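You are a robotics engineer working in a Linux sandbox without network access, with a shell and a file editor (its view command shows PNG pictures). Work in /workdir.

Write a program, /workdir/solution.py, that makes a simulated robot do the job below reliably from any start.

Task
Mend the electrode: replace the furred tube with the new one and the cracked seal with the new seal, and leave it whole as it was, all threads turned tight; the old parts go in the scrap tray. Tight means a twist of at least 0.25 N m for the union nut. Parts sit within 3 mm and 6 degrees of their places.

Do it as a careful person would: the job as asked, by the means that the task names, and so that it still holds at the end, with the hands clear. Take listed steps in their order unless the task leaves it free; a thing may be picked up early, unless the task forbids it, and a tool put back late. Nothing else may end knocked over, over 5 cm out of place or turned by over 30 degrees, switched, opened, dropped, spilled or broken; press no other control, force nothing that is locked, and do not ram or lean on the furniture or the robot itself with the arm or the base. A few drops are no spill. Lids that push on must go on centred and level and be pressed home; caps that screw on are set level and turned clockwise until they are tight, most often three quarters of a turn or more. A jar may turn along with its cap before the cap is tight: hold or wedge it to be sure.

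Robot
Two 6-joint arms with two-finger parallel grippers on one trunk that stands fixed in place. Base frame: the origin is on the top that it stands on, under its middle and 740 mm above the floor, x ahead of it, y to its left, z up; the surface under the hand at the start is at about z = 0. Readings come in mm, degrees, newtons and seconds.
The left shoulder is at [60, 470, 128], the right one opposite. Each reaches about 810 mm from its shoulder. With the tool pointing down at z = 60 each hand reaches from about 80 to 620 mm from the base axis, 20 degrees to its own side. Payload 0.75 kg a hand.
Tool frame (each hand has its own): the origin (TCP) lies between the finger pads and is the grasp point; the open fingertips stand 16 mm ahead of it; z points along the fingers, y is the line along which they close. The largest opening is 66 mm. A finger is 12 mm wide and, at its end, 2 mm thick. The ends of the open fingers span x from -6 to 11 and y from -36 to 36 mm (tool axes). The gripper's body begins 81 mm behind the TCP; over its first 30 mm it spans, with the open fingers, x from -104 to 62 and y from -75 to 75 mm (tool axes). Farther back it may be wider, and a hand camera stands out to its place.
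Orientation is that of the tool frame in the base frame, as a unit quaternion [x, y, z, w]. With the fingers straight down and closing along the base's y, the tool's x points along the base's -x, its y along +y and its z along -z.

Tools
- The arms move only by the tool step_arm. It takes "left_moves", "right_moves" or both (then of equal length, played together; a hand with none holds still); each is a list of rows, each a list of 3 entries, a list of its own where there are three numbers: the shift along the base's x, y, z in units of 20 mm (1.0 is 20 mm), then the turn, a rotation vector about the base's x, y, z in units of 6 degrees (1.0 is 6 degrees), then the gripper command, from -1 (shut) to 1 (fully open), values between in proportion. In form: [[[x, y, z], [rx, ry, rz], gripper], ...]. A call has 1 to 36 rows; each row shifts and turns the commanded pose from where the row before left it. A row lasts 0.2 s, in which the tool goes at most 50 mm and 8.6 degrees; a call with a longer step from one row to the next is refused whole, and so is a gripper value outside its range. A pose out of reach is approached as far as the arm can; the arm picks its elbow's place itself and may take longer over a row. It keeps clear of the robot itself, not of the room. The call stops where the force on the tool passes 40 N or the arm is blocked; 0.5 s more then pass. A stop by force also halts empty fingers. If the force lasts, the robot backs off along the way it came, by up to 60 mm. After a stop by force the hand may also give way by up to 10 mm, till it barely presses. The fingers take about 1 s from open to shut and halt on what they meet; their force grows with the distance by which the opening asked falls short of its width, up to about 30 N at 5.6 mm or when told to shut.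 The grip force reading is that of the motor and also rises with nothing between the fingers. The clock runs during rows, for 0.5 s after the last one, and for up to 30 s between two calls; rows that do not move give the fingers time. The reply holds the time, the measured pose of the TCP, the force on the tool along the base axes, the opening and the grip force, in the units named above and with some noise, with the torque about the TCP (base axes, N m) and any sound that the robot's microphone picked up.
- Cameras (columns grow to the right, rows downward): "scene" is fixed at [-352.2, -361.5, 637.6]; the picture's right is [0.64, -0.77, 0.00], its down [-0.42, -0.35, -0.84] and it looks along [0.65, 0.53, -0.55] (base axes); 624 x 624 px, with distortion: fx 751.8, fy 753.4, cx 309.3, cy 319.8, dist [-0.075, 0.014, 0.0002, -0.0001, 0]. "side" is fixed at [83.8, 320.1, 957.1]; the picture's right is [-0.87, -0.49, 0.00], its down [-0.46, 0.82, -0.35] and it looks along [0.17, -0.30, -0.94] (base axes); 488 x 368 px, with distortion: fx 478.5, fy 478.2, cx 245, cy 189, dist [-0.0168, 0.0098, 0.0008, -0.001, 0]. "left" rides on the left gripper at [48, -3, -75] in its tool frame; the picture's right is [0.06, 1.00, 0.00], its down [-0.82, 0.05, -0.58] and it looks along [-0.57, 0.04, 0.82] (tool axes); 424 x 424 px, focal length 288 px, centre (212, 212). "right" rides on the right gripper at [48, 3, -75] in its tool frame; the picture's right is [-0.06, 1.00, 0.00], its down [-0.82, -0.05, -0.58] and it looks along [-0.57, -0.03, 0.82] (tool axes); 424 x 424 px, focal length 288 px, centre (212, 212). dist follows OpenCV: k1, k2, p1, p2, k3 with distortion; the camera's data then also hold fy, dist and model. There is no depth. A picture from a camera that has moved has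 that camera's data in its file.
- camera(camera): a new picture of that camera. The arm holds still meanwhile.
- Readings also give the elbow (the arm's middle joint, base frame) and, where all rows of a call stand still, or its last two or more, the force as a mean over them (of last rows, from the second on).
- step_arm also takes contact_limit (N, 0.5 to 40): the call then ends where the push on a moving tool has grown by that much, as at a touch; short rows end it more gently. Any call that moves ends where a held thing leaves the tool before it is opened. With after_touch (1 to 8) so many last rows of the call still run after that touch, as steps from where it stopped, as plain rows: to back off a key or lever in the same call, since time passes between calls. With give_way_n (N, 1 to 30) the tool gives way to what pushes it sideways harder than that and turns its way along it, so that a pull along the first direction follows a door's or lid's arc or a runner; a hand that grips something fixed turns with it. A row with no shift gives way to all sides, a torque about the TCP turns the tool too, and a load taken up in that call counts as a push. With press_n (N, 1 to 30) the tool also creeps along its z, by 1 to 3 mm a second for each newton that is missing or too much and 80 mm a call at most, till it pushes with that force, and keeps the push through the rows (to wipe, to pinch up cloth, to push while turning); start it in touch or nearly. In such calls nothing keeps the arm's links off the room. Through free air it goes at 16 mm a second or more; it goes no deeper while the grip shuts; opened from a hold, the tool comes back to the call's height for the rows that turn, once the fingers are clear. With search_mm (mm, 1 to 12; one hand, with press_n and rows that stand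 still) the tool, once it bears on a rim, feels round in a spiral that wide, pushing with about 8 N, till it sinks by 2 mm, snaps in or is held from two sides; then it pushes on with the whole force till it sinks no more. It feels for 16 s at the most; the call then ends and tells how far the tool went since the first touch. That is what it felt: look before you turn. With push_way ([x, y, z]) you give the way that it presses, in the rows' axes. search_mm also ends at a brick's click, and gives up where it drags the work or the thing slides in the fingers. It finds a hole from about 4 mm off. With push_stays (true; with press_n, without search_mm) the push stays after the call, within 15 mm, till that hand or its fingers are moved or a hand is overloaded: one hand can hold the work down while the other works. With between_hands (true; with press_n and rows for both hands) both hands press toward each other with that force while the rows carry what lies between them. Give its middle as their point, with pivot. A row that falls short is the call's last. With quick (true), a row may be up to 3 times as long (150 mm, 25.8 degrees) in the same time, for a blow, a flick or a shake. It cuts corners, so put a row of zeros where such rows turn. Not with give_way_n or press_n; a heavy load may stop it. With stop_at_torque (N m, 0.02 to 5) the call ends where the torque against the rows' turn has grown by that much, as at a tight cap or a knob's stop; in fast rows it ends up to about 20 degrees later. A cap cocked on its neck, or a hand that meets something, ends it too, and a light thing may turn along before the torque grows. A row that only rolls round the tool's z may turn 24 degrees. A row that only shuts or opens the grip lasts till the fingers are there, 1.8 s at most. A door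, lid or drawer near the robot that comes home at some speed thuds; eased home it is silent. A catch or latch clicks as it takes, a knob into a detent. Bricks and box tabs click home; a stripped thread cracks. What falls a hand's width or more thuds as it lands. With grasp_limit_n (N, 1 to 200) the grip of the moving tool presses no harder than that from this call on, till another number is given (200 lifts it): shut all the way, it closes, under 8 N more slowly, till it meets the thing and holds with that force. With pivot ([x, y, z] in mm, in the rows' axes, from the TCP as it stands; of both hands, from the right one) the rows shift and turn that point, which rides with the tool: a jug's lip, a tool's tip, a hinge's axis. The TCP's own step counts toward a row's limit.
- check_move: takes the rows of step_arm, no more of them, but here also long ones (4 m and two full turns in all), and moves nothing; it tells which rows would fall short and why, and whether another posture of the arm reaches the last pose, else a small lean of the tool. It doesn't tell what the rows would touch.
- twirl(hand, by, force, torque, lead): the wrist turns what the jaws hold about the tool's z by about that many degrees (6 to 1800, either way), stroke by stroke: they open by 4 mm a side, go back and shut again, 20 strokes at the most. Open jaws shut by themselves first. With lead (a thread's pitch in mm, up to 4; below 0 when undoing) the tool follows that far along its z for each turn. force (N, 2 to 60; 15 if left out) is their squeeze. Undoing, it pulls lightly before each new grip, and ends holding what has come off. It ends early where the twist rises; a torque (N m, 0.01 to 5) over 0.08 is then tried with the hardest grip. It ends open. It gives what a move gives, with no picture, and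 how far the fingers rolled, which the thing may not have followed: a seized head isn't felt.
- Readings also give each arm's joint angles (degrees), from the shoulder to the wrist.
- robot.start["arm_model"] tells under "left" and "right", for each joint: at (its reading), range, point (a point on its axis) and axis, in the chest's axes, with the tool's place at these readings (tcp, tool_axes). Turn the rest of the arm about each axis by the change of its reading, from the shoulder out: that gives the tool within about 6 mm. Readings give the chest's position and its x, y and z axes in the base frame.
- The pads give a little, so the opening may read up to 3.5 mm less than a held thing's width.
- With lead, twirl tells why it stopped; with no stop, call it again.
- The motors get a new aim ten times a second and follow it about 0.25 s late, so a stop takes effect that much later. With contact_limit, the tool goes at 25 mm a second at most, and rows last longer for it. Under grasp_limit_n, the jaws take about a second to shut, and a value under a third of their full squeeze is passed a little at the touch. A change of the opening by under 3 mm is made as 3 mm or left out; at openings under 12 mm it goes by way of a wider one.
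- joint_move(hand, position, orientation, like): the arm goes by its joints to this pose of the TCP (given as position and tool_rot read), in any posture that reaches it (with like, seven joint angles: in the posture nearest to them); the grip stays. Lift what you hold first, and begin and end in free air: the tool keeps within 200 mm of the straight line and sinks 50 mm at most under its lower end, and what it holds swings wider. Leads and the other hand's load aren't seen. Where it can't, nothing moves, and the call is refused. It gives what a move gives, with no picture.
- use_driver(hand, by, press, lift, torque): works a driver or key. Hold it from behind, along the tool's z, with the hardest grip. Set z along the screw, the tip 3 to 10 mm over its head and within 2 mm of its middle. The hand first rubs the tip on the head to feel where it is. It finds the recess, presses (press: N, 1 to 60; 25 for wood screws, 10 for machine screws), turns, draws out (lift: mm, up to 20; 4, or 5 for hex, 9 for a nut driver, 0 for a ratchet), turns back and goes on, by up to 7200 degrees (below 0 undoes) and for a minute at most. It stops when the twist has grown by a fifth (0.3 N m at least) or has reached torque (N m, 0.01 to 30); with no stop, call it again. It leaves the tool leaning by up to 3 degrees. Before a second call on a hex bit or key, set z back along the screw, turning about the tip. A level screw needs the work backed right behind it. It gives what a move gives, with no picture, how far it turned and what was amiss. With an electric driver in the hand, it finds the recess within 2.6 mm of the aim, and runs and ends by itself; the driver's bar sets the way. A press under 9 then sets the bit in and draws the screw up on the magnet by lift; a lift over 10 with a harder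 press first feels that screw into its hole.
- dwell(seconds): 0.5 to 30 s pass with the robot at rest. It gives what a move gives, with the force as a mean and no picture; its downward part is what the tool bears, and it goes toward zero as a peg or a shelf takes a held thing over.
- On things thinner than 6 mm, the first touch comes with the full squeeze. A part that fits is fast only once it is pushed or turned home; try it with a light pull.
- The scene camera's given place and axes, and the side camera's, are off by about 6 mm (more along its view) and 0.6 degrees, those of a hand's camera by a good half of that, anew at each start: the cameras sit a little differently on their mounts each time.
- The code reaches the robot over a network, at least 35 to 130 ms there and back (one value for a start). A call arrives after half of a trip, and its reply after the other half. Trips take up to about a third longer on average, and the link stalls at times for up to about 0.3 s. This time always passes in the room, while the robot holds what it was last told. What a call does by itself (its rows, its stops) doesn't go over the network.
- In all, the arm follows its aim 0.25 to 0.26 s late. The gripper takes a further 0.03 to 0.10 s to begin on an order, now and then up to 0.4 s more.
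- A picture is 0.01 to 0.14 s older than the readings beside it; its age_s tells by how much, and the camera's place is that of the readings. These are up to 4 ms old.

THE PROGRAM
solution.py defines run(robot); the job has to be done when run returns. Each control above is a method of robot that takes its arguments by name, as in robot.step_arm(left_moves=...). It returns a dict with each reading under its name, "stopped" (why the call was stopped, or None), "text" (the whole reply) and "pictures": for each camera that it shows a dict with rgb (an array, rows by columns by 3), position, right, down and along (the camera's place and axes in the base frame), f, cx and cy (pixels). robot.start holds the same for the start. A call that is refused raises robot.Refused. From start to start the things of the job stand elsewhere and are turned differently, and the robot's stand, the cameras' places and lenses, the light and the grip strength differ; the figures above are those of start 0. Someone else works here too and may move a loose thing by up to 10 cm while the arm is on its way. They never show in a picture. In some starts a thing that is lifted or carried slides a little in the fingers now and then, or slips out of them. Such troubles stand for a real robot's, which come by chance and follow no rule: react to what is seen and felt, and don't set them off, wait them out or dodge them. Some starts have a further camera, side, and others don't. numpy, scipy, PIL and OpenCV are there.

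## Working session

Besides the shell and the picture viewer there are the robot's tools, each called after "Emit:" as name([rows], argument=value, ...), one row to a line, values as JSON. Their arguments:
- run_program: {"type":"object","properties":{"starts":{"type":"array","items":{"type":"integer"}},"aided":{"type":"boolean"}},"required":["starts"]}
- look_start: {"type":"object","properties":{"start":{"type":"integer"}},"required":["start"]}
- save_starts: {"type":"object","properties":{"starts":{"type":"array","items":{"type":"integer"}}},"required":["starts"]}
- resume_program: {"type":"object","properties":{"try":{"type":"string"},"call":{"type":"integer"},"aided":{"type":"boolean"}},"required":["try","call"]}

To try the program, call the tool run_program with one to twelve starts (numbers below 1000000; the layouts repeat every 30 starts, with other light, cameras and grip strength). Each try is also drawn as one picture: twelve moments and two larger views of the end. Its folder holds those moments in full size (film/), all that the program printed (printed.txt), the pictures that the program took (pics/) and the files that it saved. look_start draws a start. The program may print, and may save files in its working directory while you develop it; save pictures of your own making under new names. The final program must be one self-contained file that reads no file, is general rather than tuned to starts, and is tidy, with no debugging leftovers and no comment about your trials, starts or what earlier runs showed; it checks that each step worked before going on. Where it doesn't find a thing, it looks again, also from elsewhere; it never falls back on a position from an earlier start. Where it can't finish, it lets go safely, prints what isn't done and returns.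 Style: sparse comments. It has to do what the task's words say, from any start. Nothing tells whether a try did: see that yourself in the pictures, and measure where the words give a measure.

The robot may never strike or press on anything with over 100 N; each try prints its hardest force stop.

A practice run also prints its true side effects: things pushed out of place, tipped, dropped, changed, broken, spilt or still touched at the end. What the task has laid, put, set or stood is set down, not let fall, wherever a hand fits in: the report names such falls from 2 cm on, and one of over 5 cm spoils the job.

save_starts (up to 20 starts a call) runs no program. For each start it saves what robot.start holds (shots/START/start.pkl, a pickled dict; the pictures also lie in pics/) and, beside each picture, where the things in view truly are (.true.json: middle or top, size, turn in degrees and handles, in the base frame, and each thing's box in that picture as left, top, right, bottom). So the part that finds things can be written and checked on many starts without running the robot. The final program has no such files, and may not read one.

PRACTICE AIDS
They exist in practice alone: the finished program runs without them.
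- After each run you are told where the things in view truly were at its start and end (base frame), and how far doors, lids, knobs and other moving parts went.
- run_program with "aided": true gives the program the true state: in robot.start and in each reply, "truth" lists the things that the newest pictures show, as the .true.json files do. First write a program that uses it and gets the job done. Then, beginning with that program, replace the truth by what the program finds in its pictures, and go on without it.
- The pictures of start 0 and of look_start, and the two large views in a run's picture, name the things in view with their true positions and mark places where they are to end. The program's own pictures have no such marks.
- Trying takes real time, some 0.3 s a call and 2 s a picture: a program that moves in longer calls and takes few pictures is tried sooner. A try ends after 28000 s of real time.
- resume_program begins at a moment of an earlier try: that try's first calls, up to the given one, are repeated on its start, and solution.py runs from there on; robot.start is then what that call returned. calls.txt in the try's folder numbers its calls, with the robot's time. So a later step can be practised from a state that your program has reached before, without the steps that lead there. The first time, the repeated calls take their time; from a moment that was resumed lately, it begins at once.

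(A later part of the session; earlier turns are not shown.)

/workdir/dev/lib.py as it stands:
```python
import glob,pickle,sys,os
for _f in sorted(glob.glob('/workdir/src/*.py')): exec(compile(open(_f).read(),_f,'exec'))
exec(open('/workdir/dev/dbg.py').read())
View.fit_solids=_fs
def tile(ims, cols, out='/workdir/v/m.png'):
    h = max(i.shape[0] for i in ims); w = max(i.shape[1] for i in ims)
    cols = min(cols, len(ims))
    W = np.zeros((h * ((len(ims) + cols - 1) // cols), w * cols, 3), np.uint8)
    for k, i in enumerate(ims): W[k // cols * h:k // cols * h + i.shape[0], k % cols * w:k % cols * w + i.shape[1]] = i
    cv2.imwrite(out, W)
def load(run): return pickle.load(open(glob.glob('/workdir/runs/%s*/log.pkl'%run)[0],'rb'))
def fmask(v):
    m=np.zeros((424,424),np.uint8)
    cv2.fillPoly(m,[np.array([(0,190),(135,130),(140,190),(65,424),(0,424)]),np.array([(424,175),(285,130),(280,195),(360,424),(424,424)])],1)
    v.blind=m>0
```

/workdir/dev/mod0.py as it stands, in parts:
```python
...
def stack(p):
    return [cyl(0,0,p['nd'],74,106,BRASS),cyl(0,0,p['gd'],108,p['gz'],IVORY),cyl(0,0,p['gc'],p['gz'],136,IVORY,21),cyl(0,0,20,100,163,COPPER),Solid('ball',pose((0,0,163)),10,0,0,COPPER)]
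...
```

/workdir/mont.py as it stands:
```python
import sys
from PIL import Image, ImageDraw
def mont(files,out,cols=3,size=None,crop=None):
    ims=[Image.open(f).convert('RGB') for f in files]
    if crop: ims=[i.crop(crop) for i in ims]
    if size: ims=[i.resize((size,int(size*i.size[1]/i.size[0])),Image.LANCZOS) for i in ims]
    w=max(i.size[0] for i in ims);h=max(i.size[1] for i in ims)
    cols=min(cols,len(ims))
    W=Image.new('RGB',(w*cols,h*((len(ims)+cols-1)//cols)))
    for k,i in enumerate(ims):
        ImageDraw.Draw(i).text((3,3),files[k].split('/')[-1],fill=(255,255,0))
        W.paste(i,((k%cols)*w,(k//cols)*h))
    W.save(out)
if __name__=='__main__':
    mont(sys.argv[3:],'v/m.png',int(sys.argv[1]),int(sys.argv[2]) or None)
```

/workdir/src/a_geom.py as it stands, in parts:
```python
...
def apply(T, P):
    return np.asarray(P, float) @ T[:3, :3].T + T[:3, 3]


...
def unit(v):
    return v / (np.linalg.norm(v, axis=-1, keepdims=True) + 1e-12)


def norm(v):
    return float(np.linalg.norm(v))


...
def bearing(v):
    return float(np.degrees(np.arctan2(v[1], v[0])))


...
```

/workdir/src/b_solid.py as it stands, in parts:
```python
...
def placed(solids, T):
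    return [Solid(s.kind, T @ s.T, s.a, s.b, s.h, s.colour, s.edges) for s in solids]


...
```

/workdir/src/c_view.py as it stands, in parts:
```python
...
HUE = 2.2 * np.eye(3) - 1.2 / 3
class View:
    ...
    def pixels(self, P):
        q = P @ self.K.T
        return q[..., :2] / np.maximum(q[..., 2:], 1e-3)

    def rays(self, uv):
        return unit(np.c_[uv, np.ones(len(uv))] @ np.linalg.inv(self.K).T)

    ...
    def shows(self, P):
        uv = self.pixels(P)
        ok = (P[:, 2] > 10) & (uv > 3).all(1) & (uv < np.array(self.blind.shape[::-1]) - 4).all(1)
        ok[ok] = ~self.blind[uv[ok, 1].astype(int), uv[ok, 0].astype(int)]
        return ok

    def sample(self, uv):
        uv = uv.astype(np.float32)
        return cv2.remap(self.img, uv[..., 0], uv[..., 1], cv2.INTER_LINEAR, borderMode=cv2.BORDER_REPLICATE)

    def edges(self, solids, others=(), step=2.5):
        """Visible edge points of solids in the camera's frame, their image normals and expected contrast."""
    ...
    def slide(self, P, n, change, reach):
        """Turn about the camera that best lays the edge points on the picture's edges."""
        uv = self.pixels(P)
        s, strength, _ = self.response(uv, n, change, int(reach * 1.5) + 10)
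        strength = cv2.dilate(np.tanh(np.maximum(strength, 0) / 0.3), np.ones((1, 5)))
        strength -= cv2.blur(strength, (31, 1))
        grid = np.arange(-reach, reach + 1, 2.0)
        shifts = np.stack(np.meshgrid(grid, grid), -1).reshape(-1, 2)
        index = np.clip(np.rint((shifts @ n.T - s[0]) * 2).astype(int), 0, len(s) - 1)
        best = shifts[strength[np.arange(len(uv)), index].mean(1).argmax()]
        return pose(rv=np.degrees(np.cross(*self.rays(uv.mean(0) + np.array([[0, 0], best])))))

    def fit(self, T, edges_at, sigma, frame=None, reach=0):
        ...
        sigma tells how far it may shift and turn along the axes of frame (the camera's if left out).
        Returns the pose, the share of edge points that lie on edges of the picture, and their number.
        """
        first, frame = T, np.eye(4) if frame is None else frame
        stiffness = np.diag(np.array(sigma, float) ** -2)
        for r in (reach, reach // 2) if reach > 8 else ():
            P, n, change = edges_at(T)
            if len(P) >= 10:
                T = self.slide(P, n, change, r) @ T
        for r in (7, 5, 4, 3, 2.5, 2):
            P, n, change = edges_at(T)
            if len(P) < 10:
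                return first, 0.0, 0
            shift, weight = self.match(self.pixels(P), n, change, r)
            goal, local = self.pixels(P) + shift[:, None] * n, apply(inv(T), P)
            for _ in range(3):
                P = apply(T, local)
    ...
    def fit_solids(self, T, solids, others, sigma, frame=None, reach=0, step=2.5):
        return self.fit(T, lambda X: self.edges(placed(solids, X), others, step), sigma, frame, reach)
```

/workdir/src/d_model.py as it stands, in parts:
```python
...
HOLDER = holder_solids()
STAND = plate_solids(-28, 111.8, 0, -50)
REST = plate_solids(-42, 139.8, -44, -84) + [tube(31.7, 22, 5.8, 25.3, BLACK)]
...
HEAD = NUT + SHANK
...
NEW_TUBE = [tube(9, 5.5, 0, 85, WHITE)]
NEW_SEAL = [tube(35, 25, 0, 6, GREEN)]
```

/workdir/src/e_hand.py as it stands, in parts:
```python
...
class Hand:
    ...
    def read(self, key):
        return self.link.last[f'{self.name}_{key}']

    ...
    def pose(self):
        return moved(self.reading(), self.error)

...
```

Emit:
resume_program(try="015_start0", call=124)

```text
start 0: the program ran to its end; ended at 204 s after 29 calls; force stops 0; side effects: none; picture: runs/018_start0/film.png
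truly, at the start (base frame, mm): new tube middle [190.0, -62.0, 49.0], turned -90.0 degrees; new seal middle [190.0, -112.0, 17.0], turned -90.0 degrees; electrode shank middle [210.0, 100.0, 113.0], turned -90.0 degrees; spatter guard middle [210.0, 100.0, 122.0], turned -90.0 degrees; union nut middle [210.0, 100.0, 91.0], turned -90.0 degrees; electrode tip middle [210.0, 100.0, 162.0], turned -90.0 degrees; scrap tray top [320.0, -100.0, 4.0], turned -90.0 degrees; electrode holder middle [210.0, 100.0, 43.0], turned -90.0 degrees; scrap tray middle [320.0, -100.0, 13.0], turned -90.0 degrees; leaflet middle [540.0, 79.0, 133.0], turned -103.0 degrees
truly, at the end (base frame, mm): new tube middle [210.0, 100.0, 83.0], turned -82.0 degrees; new seal middle [190.0, -112.0, 17.0], turned -90.0 degrees; electrode shank middle [300.0, 332.0, 53.0], turned -51.0 degrees; spatter guard middle [300.0, 332.0, 62.0], turned 100.0 degrees; union nut middle [299.0, 332.0, 31.0], turned 101.0 degrees; electrode tip middle [300.0, 332.0, 102.0], turned -51.0 degrees; furred tube middle [304.0, -103.0, 9.0], turned 25.0 degrees; cracked seal middle [348.0, -90.0, 7.0], turned -86.0 degrees; scrap tray top [325.0, -105.0, 4.0], turned -90.0 degrees; scrap tray middle [325.0, -105.0, 13.0], turned -90.0 degrees; electrode holder middle [210.0, 100.0, 43.0], turned -90.0 degrees; leaflet middle [540.0, 79.0, 133.0], turned -103.0 degrees
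 33.8, -0.6, 86.2, 0.3] [-4.3, 15.2, -3.6]
dw 181.7 [196.1, -107.2, 27.4] [76.9, 58.0, 0.0, 33.7, -0.6, 86.2, 0.3] [-3.2, 13.9, -2.6]
dw 182.7 [196.0, -107.3, 27.5] [76.9, 58.0, 0.0, 33.7, -0.6, 86.2, 0.3] [-2.7, 12.8, -1.1]
dw 183.7 [196.1, -107.5, 27.7] [76.9, 58.0, 0.0, 33.7, -0.6, 86.2, 0.3] [-2.7, 12.8, -1.5]
dw 184.8 [196.1, -107.6, 27.8] [76.9, 58.0, 0.0, 33.6, -0.6, 86.2, 0.4] [-2.4, 11.3, -2.2]
still 185.5 [196.1, -107.6, 27.9] [77.0, 58.1, 0.0, 33.6, -0.6, 86.2, 0.4] [-1.5, 10.0, -1.8]
still 186.3 [196.1, -107.7, 28.0] [77.0, 58.1, 0.0, 33.6, -0.6, 86.2, 0.4] [-1.2, 9.2, -1.8]
still 187.0 [196.1, -107.7, 28.0] [77.0, 58.1, 0.0, 33.6, -0.6, 86.2, 0.4] [-1.9, 10.2, -1.0]
up1 187.8 [196.2, -108.7, 32.0] [77.0, 58.1, 0.0, 32.8, -0.6, 86.8, 0.4] [-5.2, 22.7, -2.1]
up1 188.6 [196.1, -108.4, 32.5] [77.0, 58.1, 0.0, 32.6, -0.6, 87.0, 0.4] [-6.0, 20.4, -2.7]
up1 189.3 [196.0, -108.5, 34.4] [77.0, 58.1, 0.0, 32.2, -0.6, 87.3, 0.3] [-4.4, 21.2, -3.2]
up1 190.1 [195.9, -108.0, 34.8] [77.0, 58.1, 0.0, 32.1, -0.6, 87.6, 0.3] [-4.8, 19.7, -3.3]
up1 190.8 [195.9, -108.0, 34.9] [77.0, 58.1, 0.0, 32.1, -0.6, 87.6, 0.4] [-2.3, 7.4, -1.6]
up1 191.7 [196.0, -108.4, 39.5] [77.0, 58.2, 0.0, 31.2, -0.6, 88.4, 0.3] [-4.0, 20.8, -2.6]
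dw 192.7 [196.0, -108.6, 39.7] [77.0, 58.2, 0.0, 31.1, -0.6, 88.4, 0.3] [-4.4, 19.2, -1.8]
dw 193.8 [196.0, -108.6, 39.8] [77.0, 58.2, 0.0, 31.1, -0.6, 88.4, 0.3] [-2.7, 9.5, -0.9]
dw 194.8 [196.1, -108.6, 39.8] [77.0, 58.2, 0.0, 31.1, -0.6, 88.5, 0.3] [-2.6, 9.6, -1.7]
dn1 195.6 [196.1, -108.6, 39.8] [77.0, 58.2, 0.0, 31.1, -0.6, 88.5, 0.3] [-2.3, 12.9, -0.5]
dn1 196.3 [196.1, -108.7, 39.7] [77.0, 58.2, 0.0, 31.1, -0.6, 88.4, 0.3] [-1.5, 6.9, 1.3]
dn1 197.2 [196.3, -109.3, 39.7] [77.0, 58.2, 0.0, 31.1, -0.6, 88.2, 0.4] [-0.4, 5.0, 1.7]
dn1 198.0 [196.3, -108.8, 36.4] [77.0, 58.2, 0.0, 31.7, -0.6, 87.7, 0.4] [1.1, -6.1, 4.7]
dn1 198.8 [196.3, -109.7, 35.8] [77.0, 58.2, 0.0, 31.8, -0.6, 87.4, 0.4] [1.3, -7.5, 3.9]
dn1 199.5 [196.3, -109.7, 35.6] [77.0, 58.2, 0.0, 31.8, -0.6, 87.4, 0.4] [-2.9, 8.3, 2.2]
dn1 200.3 [196.1, -109.2, 30.3] [77.0, 58.2, 0.0, 32.9, -0.6, 86.5, 0.4] [1.7, -8.8, 4.0]
dn1 201.0 [196.1, -109.2, 30.0] [77.0, 58.2, 0.0, 32.9, -0.6, 86.5, 0.4] [-0.6, 8.6, 2.4]
dn1 201.8 [196.4, -110.1, 29.9] [77.0, 58.2, 0.0, 32.9, -0.6, 86.1, 0.4] [1.1, -2.8, 4.6]
dw 202.8 [196.3, -110.0, 29.5] [77.0, 58.3, 0.0, 32.9, -0.6, 86.1, 0.4] [0.6, -1.6, 3.1]
dw 203.9 [196.4, -110.1, 28.9] [77.0, 58.3, 0.0, 33.0, -0.6, 86.1, 0.4] [0.2, -0.3, 4.1]
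```

```bash
cd /workdir; ls shots/0 shots/0/pics; python - <<'E'
import json,glob,numpy as np
for s in range(30):
    T={}
    for f in glob.glob(f'shots/{s}/pics/*.true.json'):
        d=json.load(open(f)); d=d if isinstance(d,list) else d.get('things',d)
        for t in d:
            if 'centre' in t or 'middle' in t: T[t['name']]=t
    g=lambda n:np.array(T[n].get('centre',T[n].get('middle')))
    H=g('electrode holder')*[1,1,0]
    print(s,H[:2],T['electrode holder']['yaw'],*[(n[:8],(g(n)-H).tolist(),T[n]['yaw'],T[n].get('tilt')) for n in ('new tube','new seal','scrap tray','leaflet') if n in T],'side' if glob.glob(f'shots/{s}/pics/*side.png') else '')
E
```

```text
shots/0:
pics
start.pkl

shots/0/pics:
000_left.json
000_left.png
000_left.true.json
000_right.json
000_right.png
000_right.true.json
000_scene.json
000_scene.png
000_scene.true.json
000_side.json
000_side.png
000_side.true.json
0 [210. 100.] -90.0 ('new tube', [-20.0, -162.0, 49.0], -90.0, 0) ('new seal', [-20.0, -212.0, 17.0], -90.0, 0) ('scrap tr', [110.0, -200.0, 13.0], -90.0, 0) ('leaflet', [330.0, -21.0, 133.0], -103.0, 0) side
1 [160. 150.] -90.0 ('new tube', [-20.0, -162.0, 49.0], -90.0, 0) ('new seal', [-13.0, -201.0, 14.0], -93.0, 19) ('leaflet', [323.0, 40.0, 133.0], -89.0, 0) side
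2 [310. 150.] -90.0 ('new tube', [-20.0, -162.0, 49.0], -90.0, 0) ('new seal', [-20.0, -210.0, 17.0], -90.0, 0) ('scrap tr', [110.0, -200.0, 13.0], -90.0, 0) ('leaflet', [252.0, 129.0, 133.0], -96.0, 0) side
3 [160.  50.] -90.0 ('new tube', [-20.0, -162.0, 49.0], -90.0, 0) ('new seal', [-20.0, -212.0, 17.0], -90.0, 0) ('scrap tr', [110.0, -200.0, 13.0], -90.0, 0) ('leaflet', [331.0, 70.0, 133.0], -101.0, 0) side
4 [210.  50.] -90.0 ('new tube', [-20.0, -162.0, 49.0], -90.0, 0) ('new seal', [-20.0, -212.0, 17.0], -90.0, 0) ('scrap tr', [110.0, -200.0, 13.0], -90.0, 0) ('leaflet', [314.0, 25.0, 133.0], -98.0, 0) side
5 [260. 150.] -90.0 ('new tube', [-20.0, -162.0, 49.0], -90.0, 0) ('new seal', [-20.0, -212.0, 17.0], -90.0, 0) ('leaflet', [300.0, -32.0, 133.0], -92.0, 0) side
6 [110. 100.] -90.0 ('new tube', [-20.0, -162.0, 49.0], -90.0, 0) ('new seal', [-20.0, -212.0, 17.0], -90.0, 0) ('scrap tr', [110.0, -200.0, 13.0], -90.0, 0) ('leaflet', [352.0, -74.0, 133.0], -87.0, 0) side
7 [260.  50.] -90.0 ('new tube', [-20.0, -162.0, 49.0], -90.0, 0) ('new seal', [-20.0, -212.0, 17.0], -90.0, 0) ('scrap tr', [110.0, -200.0, 13.0], -90.0, 0) ('leaflet', [340.0, -38.0, 133.0], -82.0, 0) side
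8 [260. 100.] -90.0 ('new tube', [-20.0, -162.0, 49.0], -90.0, 0) ('new seal', [-20.0, -212.0, 17.0], -90.0, 0) ('scrap tr', [77.0, -170.0, 13.0], -83.0, 0) ('leaflet', [265.0, 155.0, 133.0], -77.0, 0) side
9 [260. 100.] -90.0 ('new tube', [-20.0, -162.0, 49.0], -90.0, 0) ('new seal', [-20.0, -212.0, 17.0], -90.0, 0) ('scrap tr', [80.0, -175.0, 13.0], -103.0, 0) ('leaflet', [337.0, 63.0, 133.0], -98.0, 0) side
10 [160. 150.] -90.0 ('new tube', [-20.0, -162.0, 49.0], -90.0, 0) ('new seal', [-20.0, -212.0, 17.0], -90.0, 0) ('leaflet', [215.0, 118.0, 133.0], -94.0, 0) side
11 [160.   0.] -90.0 ('new tube', [-20.0, -162.0, 49.0], -90.0, 0) ('new seal', [-20.0, -212.0, 17.0], -90.0, 0) ('scrap tr', [110.0, -200.0, 13.0], -90.0, 0) ('leaflet', [258.0, 144.0, 133.0], -102.0, 0) side
12 [210.  50.] -90.0 ('new tube', [-20.0, -162.0, 49.0], -90.0, 0) ('new seal', [-20.0, -212.0, 17.0], -90.0, 0) ('scrap tr', [110.0, -200.0, 13.0], -90.0, 0) ('leaflet', [344.0, 72.0, 133.0], -100.0, 0) side
13 [210.  50.] -90.0 ('new tube', [-20.0, -162.0, 49.0], -90.0, 0) ('new seal', [-20.0, -212.0, 17.0], -90.0, 0) ('scrap tr', [110.0, -200.0, 13.0], -90.0, 0) ('leaflet', [231.0, 126.0, 133.0], -84.0, 0) side
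14 [260.   0.] -90.0 ('new tube', [-20.0, -162.0, 49.0], -90.0, 0) ('new seal', [-18.0, -209.0, 17.0], -93.0, 0) ('scrap tr', [110.0, -200.0, 13.0], -90.0, 0) ('leaflet', [333.0, -52.0, 133.0], -105.0, 0) side
15 [260. 100.] -90.0 ('new tube', [-20.0, -162.0, 49.0], -90.0, 0) ('new seal', [-20.0, -212.0, 17.0], -90.0, 0) ('scrap tr', [110.0, -200.0, 13.0], -90.0, 0) ('leaflet', [244.0, 116.0, 133.0], -96.0, 0) side
16 [260.  50.] -90.0 ('new tube', [-20.0, -162.0, 49.0], -90.0, 0) ('new seal', [-20.0, -212.0, 17.0], -90.0, 0) ('scrap tr', [110.0, -200.0, 13.0], -90.0, 0) ('leaflet', [271.0, 152.0, 133.0], -77.0, 0) side
17 [310. 150.] -90.0 ('new tube', [-20.0, -162.0, 49.0], -90.0, 0) ('new seal', [-20.0, -212.0, 17.0], -90.0, 0) ('scrap tr', [110.0, -200.0, 13.0], -90.0, 0) ('leaflet', [335.0, -47.0, 133.0], -84.0, 0) side
18 [260.   0.] -90.0 ('new tube', [-20.0, -162.0, 49.0], -90.0, 0) ('new seal', [-20.0, -212.0, 17.0], -90.0, 0) ('scrap tr', [110.0, -200.0, 13.0], -90.0, 0) ('leaflet', [346.0, 8.0, 133.0], -79.0, 0) side
19 [210. 100.] -90.0 ('new tube', [-20.0, -162.0, 49.0], -90.0, 0) ('new seal', [-12.0, -211.0, 17.0], -91.0, 0) ('scrap tr', [110.0, -200.0, 13.0], -90.0, 0) ('leaflet', [237.0, 155.0, 133.0], -86.0, 0) side
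20 [160. 150.] -90.0 ('new tube', [-20.0, -162.0, 49.0], -90.0, 0) ('new seal', [-20.0, -212.0, 17.0], -90.0, 0) ('leaflet', [342.0, -57.0, 133.0], -101.0, 0) side
21 [210.  50.] -90.0 ('new tube', [-20.0, -162.0, 49.0], -90.0, 0) ('new seal', [-14.0, -211.0, 17.0], -93.0, 0) ('scrap tr', [110.0, -200.0, 13.0], -90.0, 0) ('leaflet', [334.0, 35.0, 133.0], -79.0, 0) side
22 [260. 100.] -90.0 ('new tube', [-20.0, -162.0, 49.0], -90.0, 0) ('new seal', [-20.0, -212.0, 17.0], -90.0, 0) ('scrap tr', [110.0, -200.0, 13.0], -90.0, 0) ('leaflet', [274.0, 119.0, 133.0], -104.0, 0) side
23 [160.  50.] -90.0 ('new tube', [-20.0, -162.0, 49.0], -90.0, 0) ('new seal', [-20.0, -212.0, 17.0], -90.0, 0) ('scrap tr', [110.0, -200.0, 13.0], -90.0, 0) ('leaflet', [231.0, 154.0, 133.0], -100.0, 0) sideTraceback (most recent call last):
  File "<stdin>", line 9, in <module>
  File "<stdin>", line 8, in <lambda>
KeyError: 'electrode holder'
```

```bash
cd /workdir; python mont.py 5 380 $(for s in 1 2 5 6 8 10 11 14 17 20 24 25 26 27 29; do echo shots/$s/pics/000_scene.png; done); ls shots/*/pics/000_side.png | wc -l
```

```text
30
```

View /workdir/v/m.png

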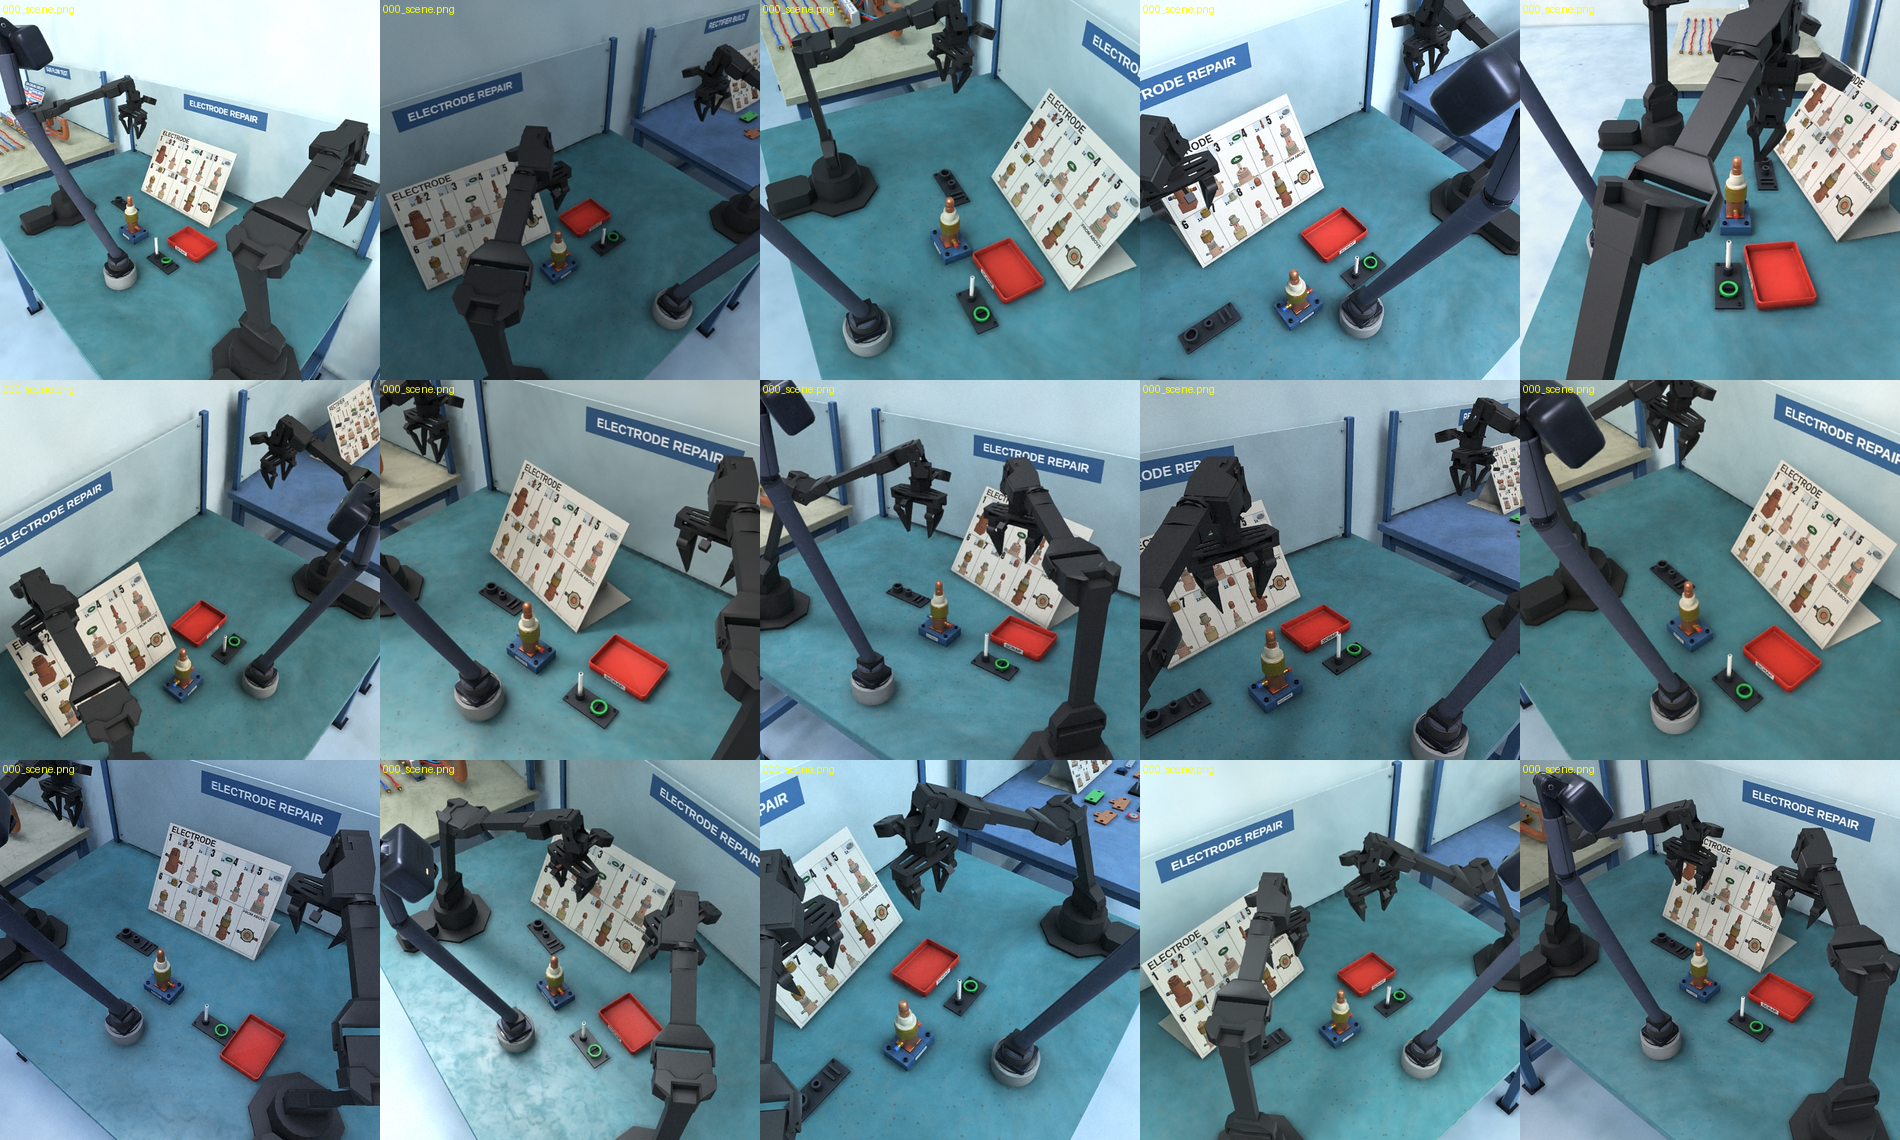

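```bash
cd /workdir; ls runs/015*/pics | grep png | tr '\n' ' '; python - <<'E'
import pickle,glob,cv2,numpy as np
log=pickle.load(open(glob.glob('/workdir/runs/015*/log.pkl')[0],'rb'))
ims=[]
for i in (57,71,88,95,101,120):
    im=log[i][2]['pictures']['left']['rgb']
    ims.append(cv2.resize((255*(im/255.)**0.8).astype(np.uint8)[:330,:,::-1],None,fx=1.5,fy=1.5,interpolation=cv2.INTER_CUBIC))
cv2.imwrite('v/m.png',np.vstack([np.hstack(ims[:3]),np.hstack(ims[3:])]))
E
```

```text
000_left.png 000_right.png 000_scene.png 000_side.png 003_left.png 005_left.png 008_left.png 043_left.png 056_left.png 058_left.png 061_left.png 063_left.png 066_left.png 073_left.png 091_left.png 093_left.png 111_left.png 113_left.png 119_left.png 123_left.png 126_left.png 128_left.png 132_left.png 139_left.png 142_left.png 147_left.png 149_left.png 166_left.png 169_left.png 174_left.png 177_left.png 179_left.png 182_left.png 184_left.png 188_left.png 190_left.png 205_left.png 208_left.png 212_left.png 215_left.png 217_left.png 219_left.png 232_left.png 334_scene.png 
```

View /workdir/v/m.png

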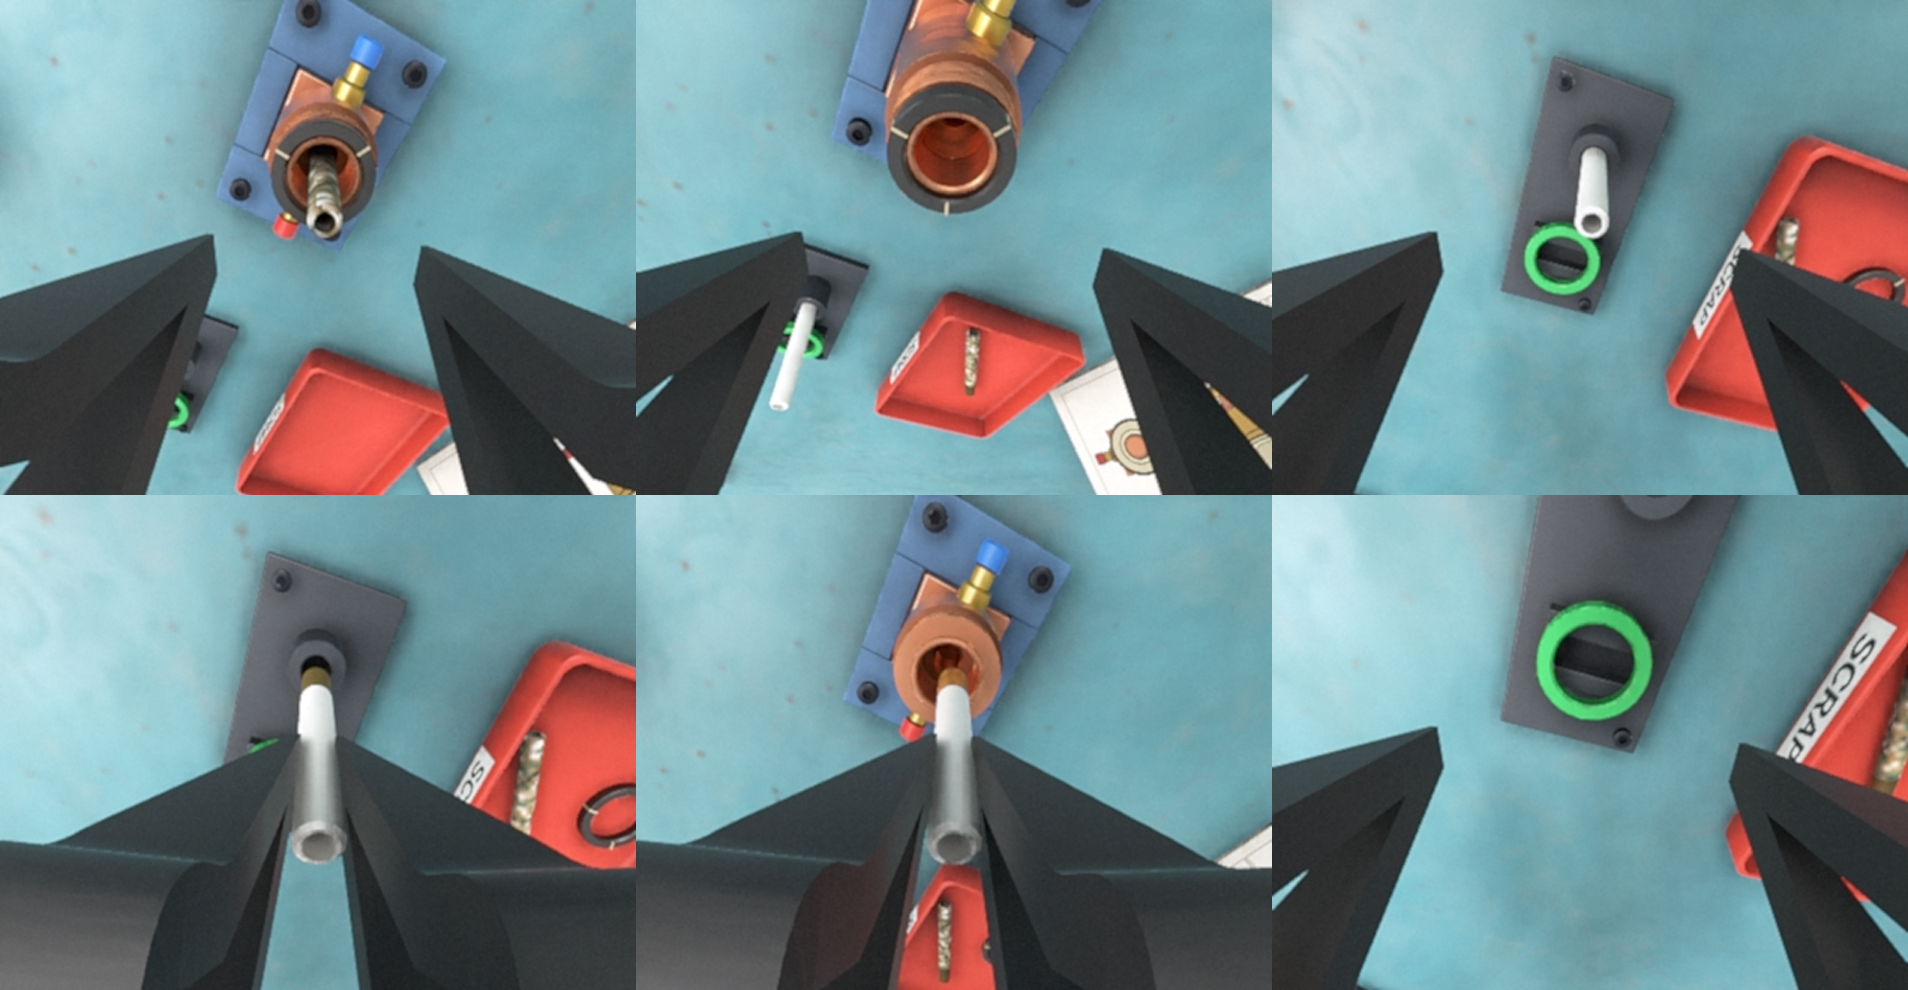

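```bash
cd /workdir; python - <<'E'
import re
s=open('src/c_view.py').read()
s=s.replace('''        best = shifts[strength[np.arange(len(uv)), index].mean(1).argmax()]
        return pose(rv=np.degrees(np.cross(*self.rays(uv.mean(0) + np.array([[0, 0], best])))))
''','''        score = strength[np.arange(len(uv)), index].sum(1) / (len(uv) + 20)
        ends = self.rays(uv.mean(0) + np.array([[0, 0], shifts[score.argmax()]]))
        return pose(rv=np.degrees(np.cross(*ends))), score.max()
''')
s=s.replace('T = self.slide(P, n, change, r) @ T','T = self.slide(P, n, change, r)[0] @ T')
s=s.rstrip('\n')+'''

    def spots(self, z, size, colour, middle, radius, count):
        """Places at height z where a patch of this size stands out from the table toward this colour."""
        grid = np.arange(-radius - size, radius + size, size / 10)
        places = np.stack(np.meshgrid(grid + middle[0], grid + middle[1], [z]), -1)[:, :, 0]
        P = apply(inv(self.T), places)
        seen = self.shows(P.reshape(-1, 3)).reshape(P.shape[:2]).astype(np.float32)
        toward = unit((np.log(np.array(colour[:3]) + 15) - np.log(np.array(TABLE[:3]) + 15)) @ HUE)
        tone = np.log(self.sample(self.pixels(P)) + 15) @ HUE @ toward
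        inner, outer = (cv2.GaussianBlur(tone * seen, (0, 0), s) / (cv2.GaussianBlur(seen, (0, 0), s) + 1e-6)
                        for s in (3, 9))
        score = (inner - outer) * seen * (np.hypot(*np.meshgrid(grid, grid)) < radius)
        peak = (score == cv2.dilate(score, np.ones((11, 11)))) & (score > 0.03)
        return places[peak][np.argsort(-score[peak])[:count]]

    def on_level(self, T, z):
        """The upright pose at height z (base frame) that looks like the pose T (camera frame)."""
        W, eye = self.T @ T, self.T[:3, 3]
        return pose(eye + (W[:3, 3] - eye) * (z - eye[2]) / (W[2, 3] - eye[2]), (0, 0, bearing(W[:3, 0])))

    def search(self, solids, mark, middle, radius):
        """The best pose on the table for these solids, and how well it fits.

        mark is the place on them, the size and the colour of a patch that stands out.
        """
        (x, y, z), size, colour = mark
        tries = []
        for spot, yaw in itertools.product(self.spots(z, size, colour, middle, radius, 10), range(0, 180, 12)):
            T = inv(self.T) @ pose(spot, (0, 0, yaw)) @ pose((-x, -y, -z))
            P, n, change = self.edges(placed(solids, T), step=5)
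            if len(P) >= 20:
                turn, score = self.slide(P, n, change, int(0.4 * size * self.K[0, 0] / norm(T[:3, 3])))
                tries.append((score, turn @ T))
        best = 0.0, None
        for (_, T), flip in itertools.product(sorted(tries, key=lambda t: -t[0])[:5], (0, 180)):
            T = T @ pose((x, y, 0), (0, 0, flip)) @ pose((-x, -y, 0))
            T, share, count = self.fit_solids(T, solids, (), (8, 8, 4, 1, 1, 6), frame=T, reach=10)
            best = max(best, (share * count / (count + 15), self.on_level(T, 0)), key=lambda b: b[0])
        return best


'''
open('src/c_view.py','w').write(s)
s=open('src/d_model.py').read()
s=s.replace("NEW_SEAL = [","TRAY = [box(0, 0, 110, 150, 0, 25, RED)]\nNEW_SEAL = [")
open('src/d_model.py','w').write(s)
E
cat > dev/f1.py <<'E'
from lib import *
import json,time
from multiprocessing import Pool
def tr(s):
    T={}
    for f in glob.glob(f'/workdir/shots/{s}/pics/*.true.json'):
        d=json.load(open(f)); d=d if isinstance(d,list) else d.get('things',d)
        for t in d:
            if 'centre' in t: T[t['name']]=t
    return T
K={'holder':(HOLDER+placed(HEAD,pose((0,0,66))),((0,0,80),50,GOLD)),
   'stand':(STAND+placed(NEW_TUBE,pose((0,0,5.8))),((0,-28,6),60,BLACK)),
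   'rest':(REST,((0,-42,6),60,BLACK)),
   'tray':(TRAY,((0,0,13),110,RED))}
def one(s):
    st=pickle.load(open(f'/workdir/shots/{s}/start.pkl','rb')); T=tr(s)
    H=np.array(T['new tube']['centre'])*[1,1,0]+[20,162,0]
    true={'holder':H,'stand':H+[-20,-162,0],'rest':H+[90,232,0],'tray':np.array(T['scrap tray']['centre'])*[1,1,0] if 'scrap tray' in T else H+[110,-200,0]}
    out=[]
    for c in ('scene','side'):
        v=View(st['pictures'][c]); t0=time.time(); line=f'{s:2d} {c:5s}'
        for k,(S,m) in K.items():
            q,W=v.search(S,m,(280,50),480)
            line+=f' | {k[:2]} {q:.2f} '+('%4d %4d %4d'%(*(W[:2,3]-true[k][:2]),bearing(W[:3,0])) if W is not None else ' '*14)
        out.append(line+' %.1fs'%(time.time()-t0))
    return '\n'.join(out)
if __name__=='__main__':
    cv2.setNumThreads(1)
    with Pool(4) as p: print('\n'.join(p.map(one,range(30))))
E
nproc; cd dev; time OMP_NUM_THREADS=1 python f1.py
```

```text
2
 0 scene | ho 0.87   -2    8    0 | st 0.84   -2    8    0 | re 0.93   -3    8    0 | tr 0.81   -3   10    0 13.5s
 0 side  | ho 0.89    0   -2    0 | st 0.35  481  275 -104 | re 0.36  401 -126 -105 | tr 0.74   -1   -3    0 11.9s
 1 scene | ho 0.70   -7  -19    0 | st 0.73   -7  -16    0 | re 0.50   -8 -108 -179 | tr 0.81   -8  -16    0 12.1s
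 1 side  | ho 0.67    1    3    0 | st 0.77  110  342  179 | re 0.90    0    3    0 | tr 0.76    2    3 -179 11.4s
 2 scene | ho 0.85    2    1    0 | st 0.75    2    0    0 | re 0.41 -107 -394    0 | tr 0.90    5   -1    0 11.8s
 2 side  | ho 0.77   -4   -1    0 | st 0.33  -82  472   50 | re 0.39  -42 -386   92 | tr 0.83   -3    0    0 11.7s
 3 scene | ho 0.89    2   17    0 | st 0.85    0   13    0 | re 0.47 -109 -353    0 | tr 0.86    2   14    0 12.4s
 3 side  | ho 0.72   -1   -8    0 | st 0.45  102    1   89 | re 0.51   -8 -392   90 | tr 0.59   -3   -8    0 11.3s
 4 scene | ho 0.86   -7  -21    0 | st 0.84   -9  -18    0 | re 0.39 -120 -467  179 | tr 0.85  -12  -19    0 13.4s
 4 side  | ho 0.67  -11    3    0 | st 0.37  380  361   69 | re 0.34  295 -227  -80 | tr 0.73  -11    4    0 11.7s
 5 scene | ho 0.72   -5  -10    0 | st 0.44  102  296  179 | re 0.88   -7  -16   -1 | tr 0.79  -24   62    3 13.1s
 5 side  | ho 0.71    3   -6    0 | st 0.71  112  330  179 | re 0.89    2   -7    0 | tr 0.80  -15   65    3 11.1s
 6 scene | ho 0.84  -10    5    0 | st 0.40  452  194    9 | re 0.35  -11   43    0 | tr 0.82  -11    6    0 12.7s
 6 side  | ho 0.76    7   -6    0 | st 0.70  117  300  179 | re 0.91    7  -10    0 | tr 0.77    8   -6    0 11.2s
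 7 scene | ho 0.87    8  -21    0 | st 0.87    9  -22    0 | re 0.47 -100 -503  179 | tr 0.85   11  -25    0 12.4s
 7 side  | ho 0.77   -5    5    0 | st 0.56  104  370    0 | re 0.67   -4    5    0 | tr 0.56  202   24    6 11.4s
 8 scene | ho 0.80   -7   -1    0 | st 0.50   99  358    0 | re 0.81  -11   -3    0 | tr 0.74   -7    1    6 13.2s
 8 side  | ho 0.67    0    0    0 | st 0.69  109  337  179 | re 0.50 -386 -368  -53 | tr 0.79    0   -1    6 11.3s
 9 scene | ho 0.82   -3    6    0 | st 0.44  105  394    0 | re 0.82   -4    7    0 | tr 0.69   -2    7  167 13.2s
 9 side  | ho 0.75   -3    6    0 | st 0.47   79   45   77 | re 0.32  -50 -443   77 | tr 0.92   -3    5  167 11.3s
10 scene | ho 0.77   -8   11    0 | st 0.82   -6   12    0 | re 0.30  264    6 -107 | tr 0.79   -6   13    0 12.5s
10 side  | ho 0.79   -3   -2    0 | st 0.82   -3   -2    0 | re 0.61 -113 -395    0 | tr 0.86   -2   -4  179 11.1s
11 scene | ho 0.85  -15  -15    0 | st 0.53   91  314 -178 | re 0.82  -19  -21    0 | tr 0.82  -16  -11    0 13.9s
11 side  | ho 0.81   -2    0    0 | st 0.64  105  339  179 | re 0.36  340   73  -97 | tr 0.82    0    0 -179 11.4s
12 scene | ho 0.85  -13   -7    0 | st 0.85  -14   -7    0 | re 0.48 -123 -371    0 | tr 0.82  -16   -6 -179 13.2s
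12 side  | ho 0.62   -2   -1    0 | st 0.36  209  150   81 | re 0.37 -461 -399  -13 | tr 0.64   -1   -1 -179 11.2s
13 scene | ho 0.86   -7    0    0 | st 0.86   -8    0    0 | re 0.50 -118 -365    0 | tr 0.84   -9    0    0 14.8s
13 side  | ho 0.69   -4  -13    0 | st 0.40  251  463   90 | re 0.37  100 -303 -158 | tr 0.51  -18  -13    1 11.0s
14 scene | ho 0.83  -27  -23    0 | st 0.51   75  359    0 | re 0.93  -34  -33    0 | tr 0.68  -29  -17    0 12.9s
14 side  | ho 0.66   -4    4    0 | st 0.43  361  239   -5 | re 0.32  210 -171  109 | tr 0.67   -4    4  179 11.1s
15 scene | ho 0.88  -16   -3    0 | st 0.51   90  382    0 | re 0.81  -19   -4    0 | tr 0.81 -564  209    0 14.4s
15 side  | ho 0.46    8   -1    0 | st 0.36  381  471  -74 | re 0.38  299   85  -74 | tr 0.81    6   -3    0 11.1s
16 scene | ho 0.80   -9  -21    0 | st 0.81  -10  -23    0 | re 0.50 -120 -501  179 | tr 0.85   -9  -26    0 11.7s
16 side  | ho 0.76   -1   -2    0 | st 0.42  140  394  -85 | re 0.38   31    4  -75 | tr 0.52 -547  -76    0 12.1s
17 scene | ho 0.84  -10    6    0 | st 0.59  100  429   -1 | re 0.61   -9   40    0 | tr 0.75  -12    9    0 11.7s
17 side  | ho 0.75    3   -1    0 | st 0.61  161   11  -90 | re 0.33  -33 -383   90 | tr 0.86    2   -1  179 11.3s
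18 scene | ho 0.79   -1    1    0 | st 0.85   -3    3    0 | re 0.88    0    0    0 | tr 0.78   -2    1    0 11.8s
18 side  | ho 0.74   -9    9    0 | st 0.45 -433  140  -78 | re 0.42 -610 -266  100 | tr 0.55   -9   11 -179 10.9s
19 scene | ho 0.84   26  -10    0 | st 0.75   29  -13    0 | re 0.47   26   -7    0 | tr 0.73   34  -16    0 12.9s
19 side  | ho 0.83    3    4    0 | st 0.36  221  244  -56 | re 0.35  270  144  -80 | tr 0.34 -231  528   89 11.2s
20 scene | ho 0.86   11    3    0 | st 0.77    9    3    0 | re 0.42 -100 -362   -1 | tr 0.84    8    2    0 12.8s
20 side  | ho 0.72   -4   -1    0 | st 0.77  104  336  179 | re 0.92   -5    0    0 | tr 0.82   -3   -1    0 11.2s
21 scene | ho 0.74    8    3    0 | st 0.86    9    4    0 | re 0.40  326 -426  -61 | tr 0.80    9    3    0 12.3s
21 side  | ho 0.73   -1   -4    0 | st 0.65  108  333  179 | re 0.35  227 -105   85 | tr 0.45    0   -2 -179 11.0s
22 scene | ho 0.88    0   -4    0 | st 0.46  111  382    0 | re 0.36    1  -56 -179 | tr 0.82    1   -5    0 13.1s
22 side  | ho 0.70   -3    4    0 | st 0.69  105  341  179 | re 0.86   -4    2    0 | tr 0.72   -3    4    1 11.6s
23 scene | ho 0.71    8    1    0 | st 0.76    9    4    0 | re 0.41    6    0    0 | tr 0.84    8    3 -179 12.7s
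23 side  | ho 0.80    0    5    0 | st 0.37  300   87 -102 | re 0.39 -120 -707 -136 | tr 0.77   -1    4    0 11.3s
24 scene | ho 0.86    9   -5    0 | st 0.37 -146  593  -90 | re 0.95    7   -7    0 | tr 0.82   10   -4   89 10.5s
24 side  | ho 0.73    3   -1    0 | st 0.67  112  336  179 | re 0.91    2   -1    0 | tr 0.79    3   -1   89 8.2s
25 scene | ho 0.85  -11   -6    0 | st 0.55   97  302 -179 | re 0.91  -12   -8    0 | tr 0.61  -10   -5    0 9.2s
25 side  | ho 0.76   -2    2    0 | st 0.40  103   12   90 | re 0.94   -4    2    0 | tr 0.72   -1    4    0 8.4s
26 scene | ho 0.83    0   -6    0 | st 0.86    0   -6    0 | re 0.63    1  -91 -178 | tr 0.83    1   -7    0 10.6s
26 side  | ho 0.71    3  -12    0 | st 0.72  114  378    0 | re 0.91    4  -15    0 | tr 0.59    3  -12    0 8.6s
27 scene | ho 0.80   -8    0    0 | st 0.84   -8    0    0 | re 0.42 -118 -479  179 | tr 0.82   -8    0    0 9.1s
27 side  | ho 0.80   12   14    0 | st 0.90    9    8    0 | re 0.58   17   32   -3 | tr 0.93   14    8    0 8.8s
28 scene | ho 0.67   -3   -6    0 | st 0.80   -4   -6    0 | re 0.37   -2  -54  179 | tr 0.79   -3   -8    0 9.6s
28 side  | ho 0.74    4   -3    0 | st 0.70  114  331  179 | re 0.44    4  -54  179 | tr 0.62    4   -5    0 7.6s
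29 scene | ho 0.86   23    3    0 | st 0.85   21    2    0 | re 0.91   26    3   -1 | tr 0.89   22    1  179 11.0s
29 side  | ho 0.62    0   -4    0 | st 0.50  109  344  179 | re 0.39    0   31    0 | tr 0.70    1   -3    0 7.9s
real	3m3.023s
user	5m56.662s
sys	0m0.321s
```

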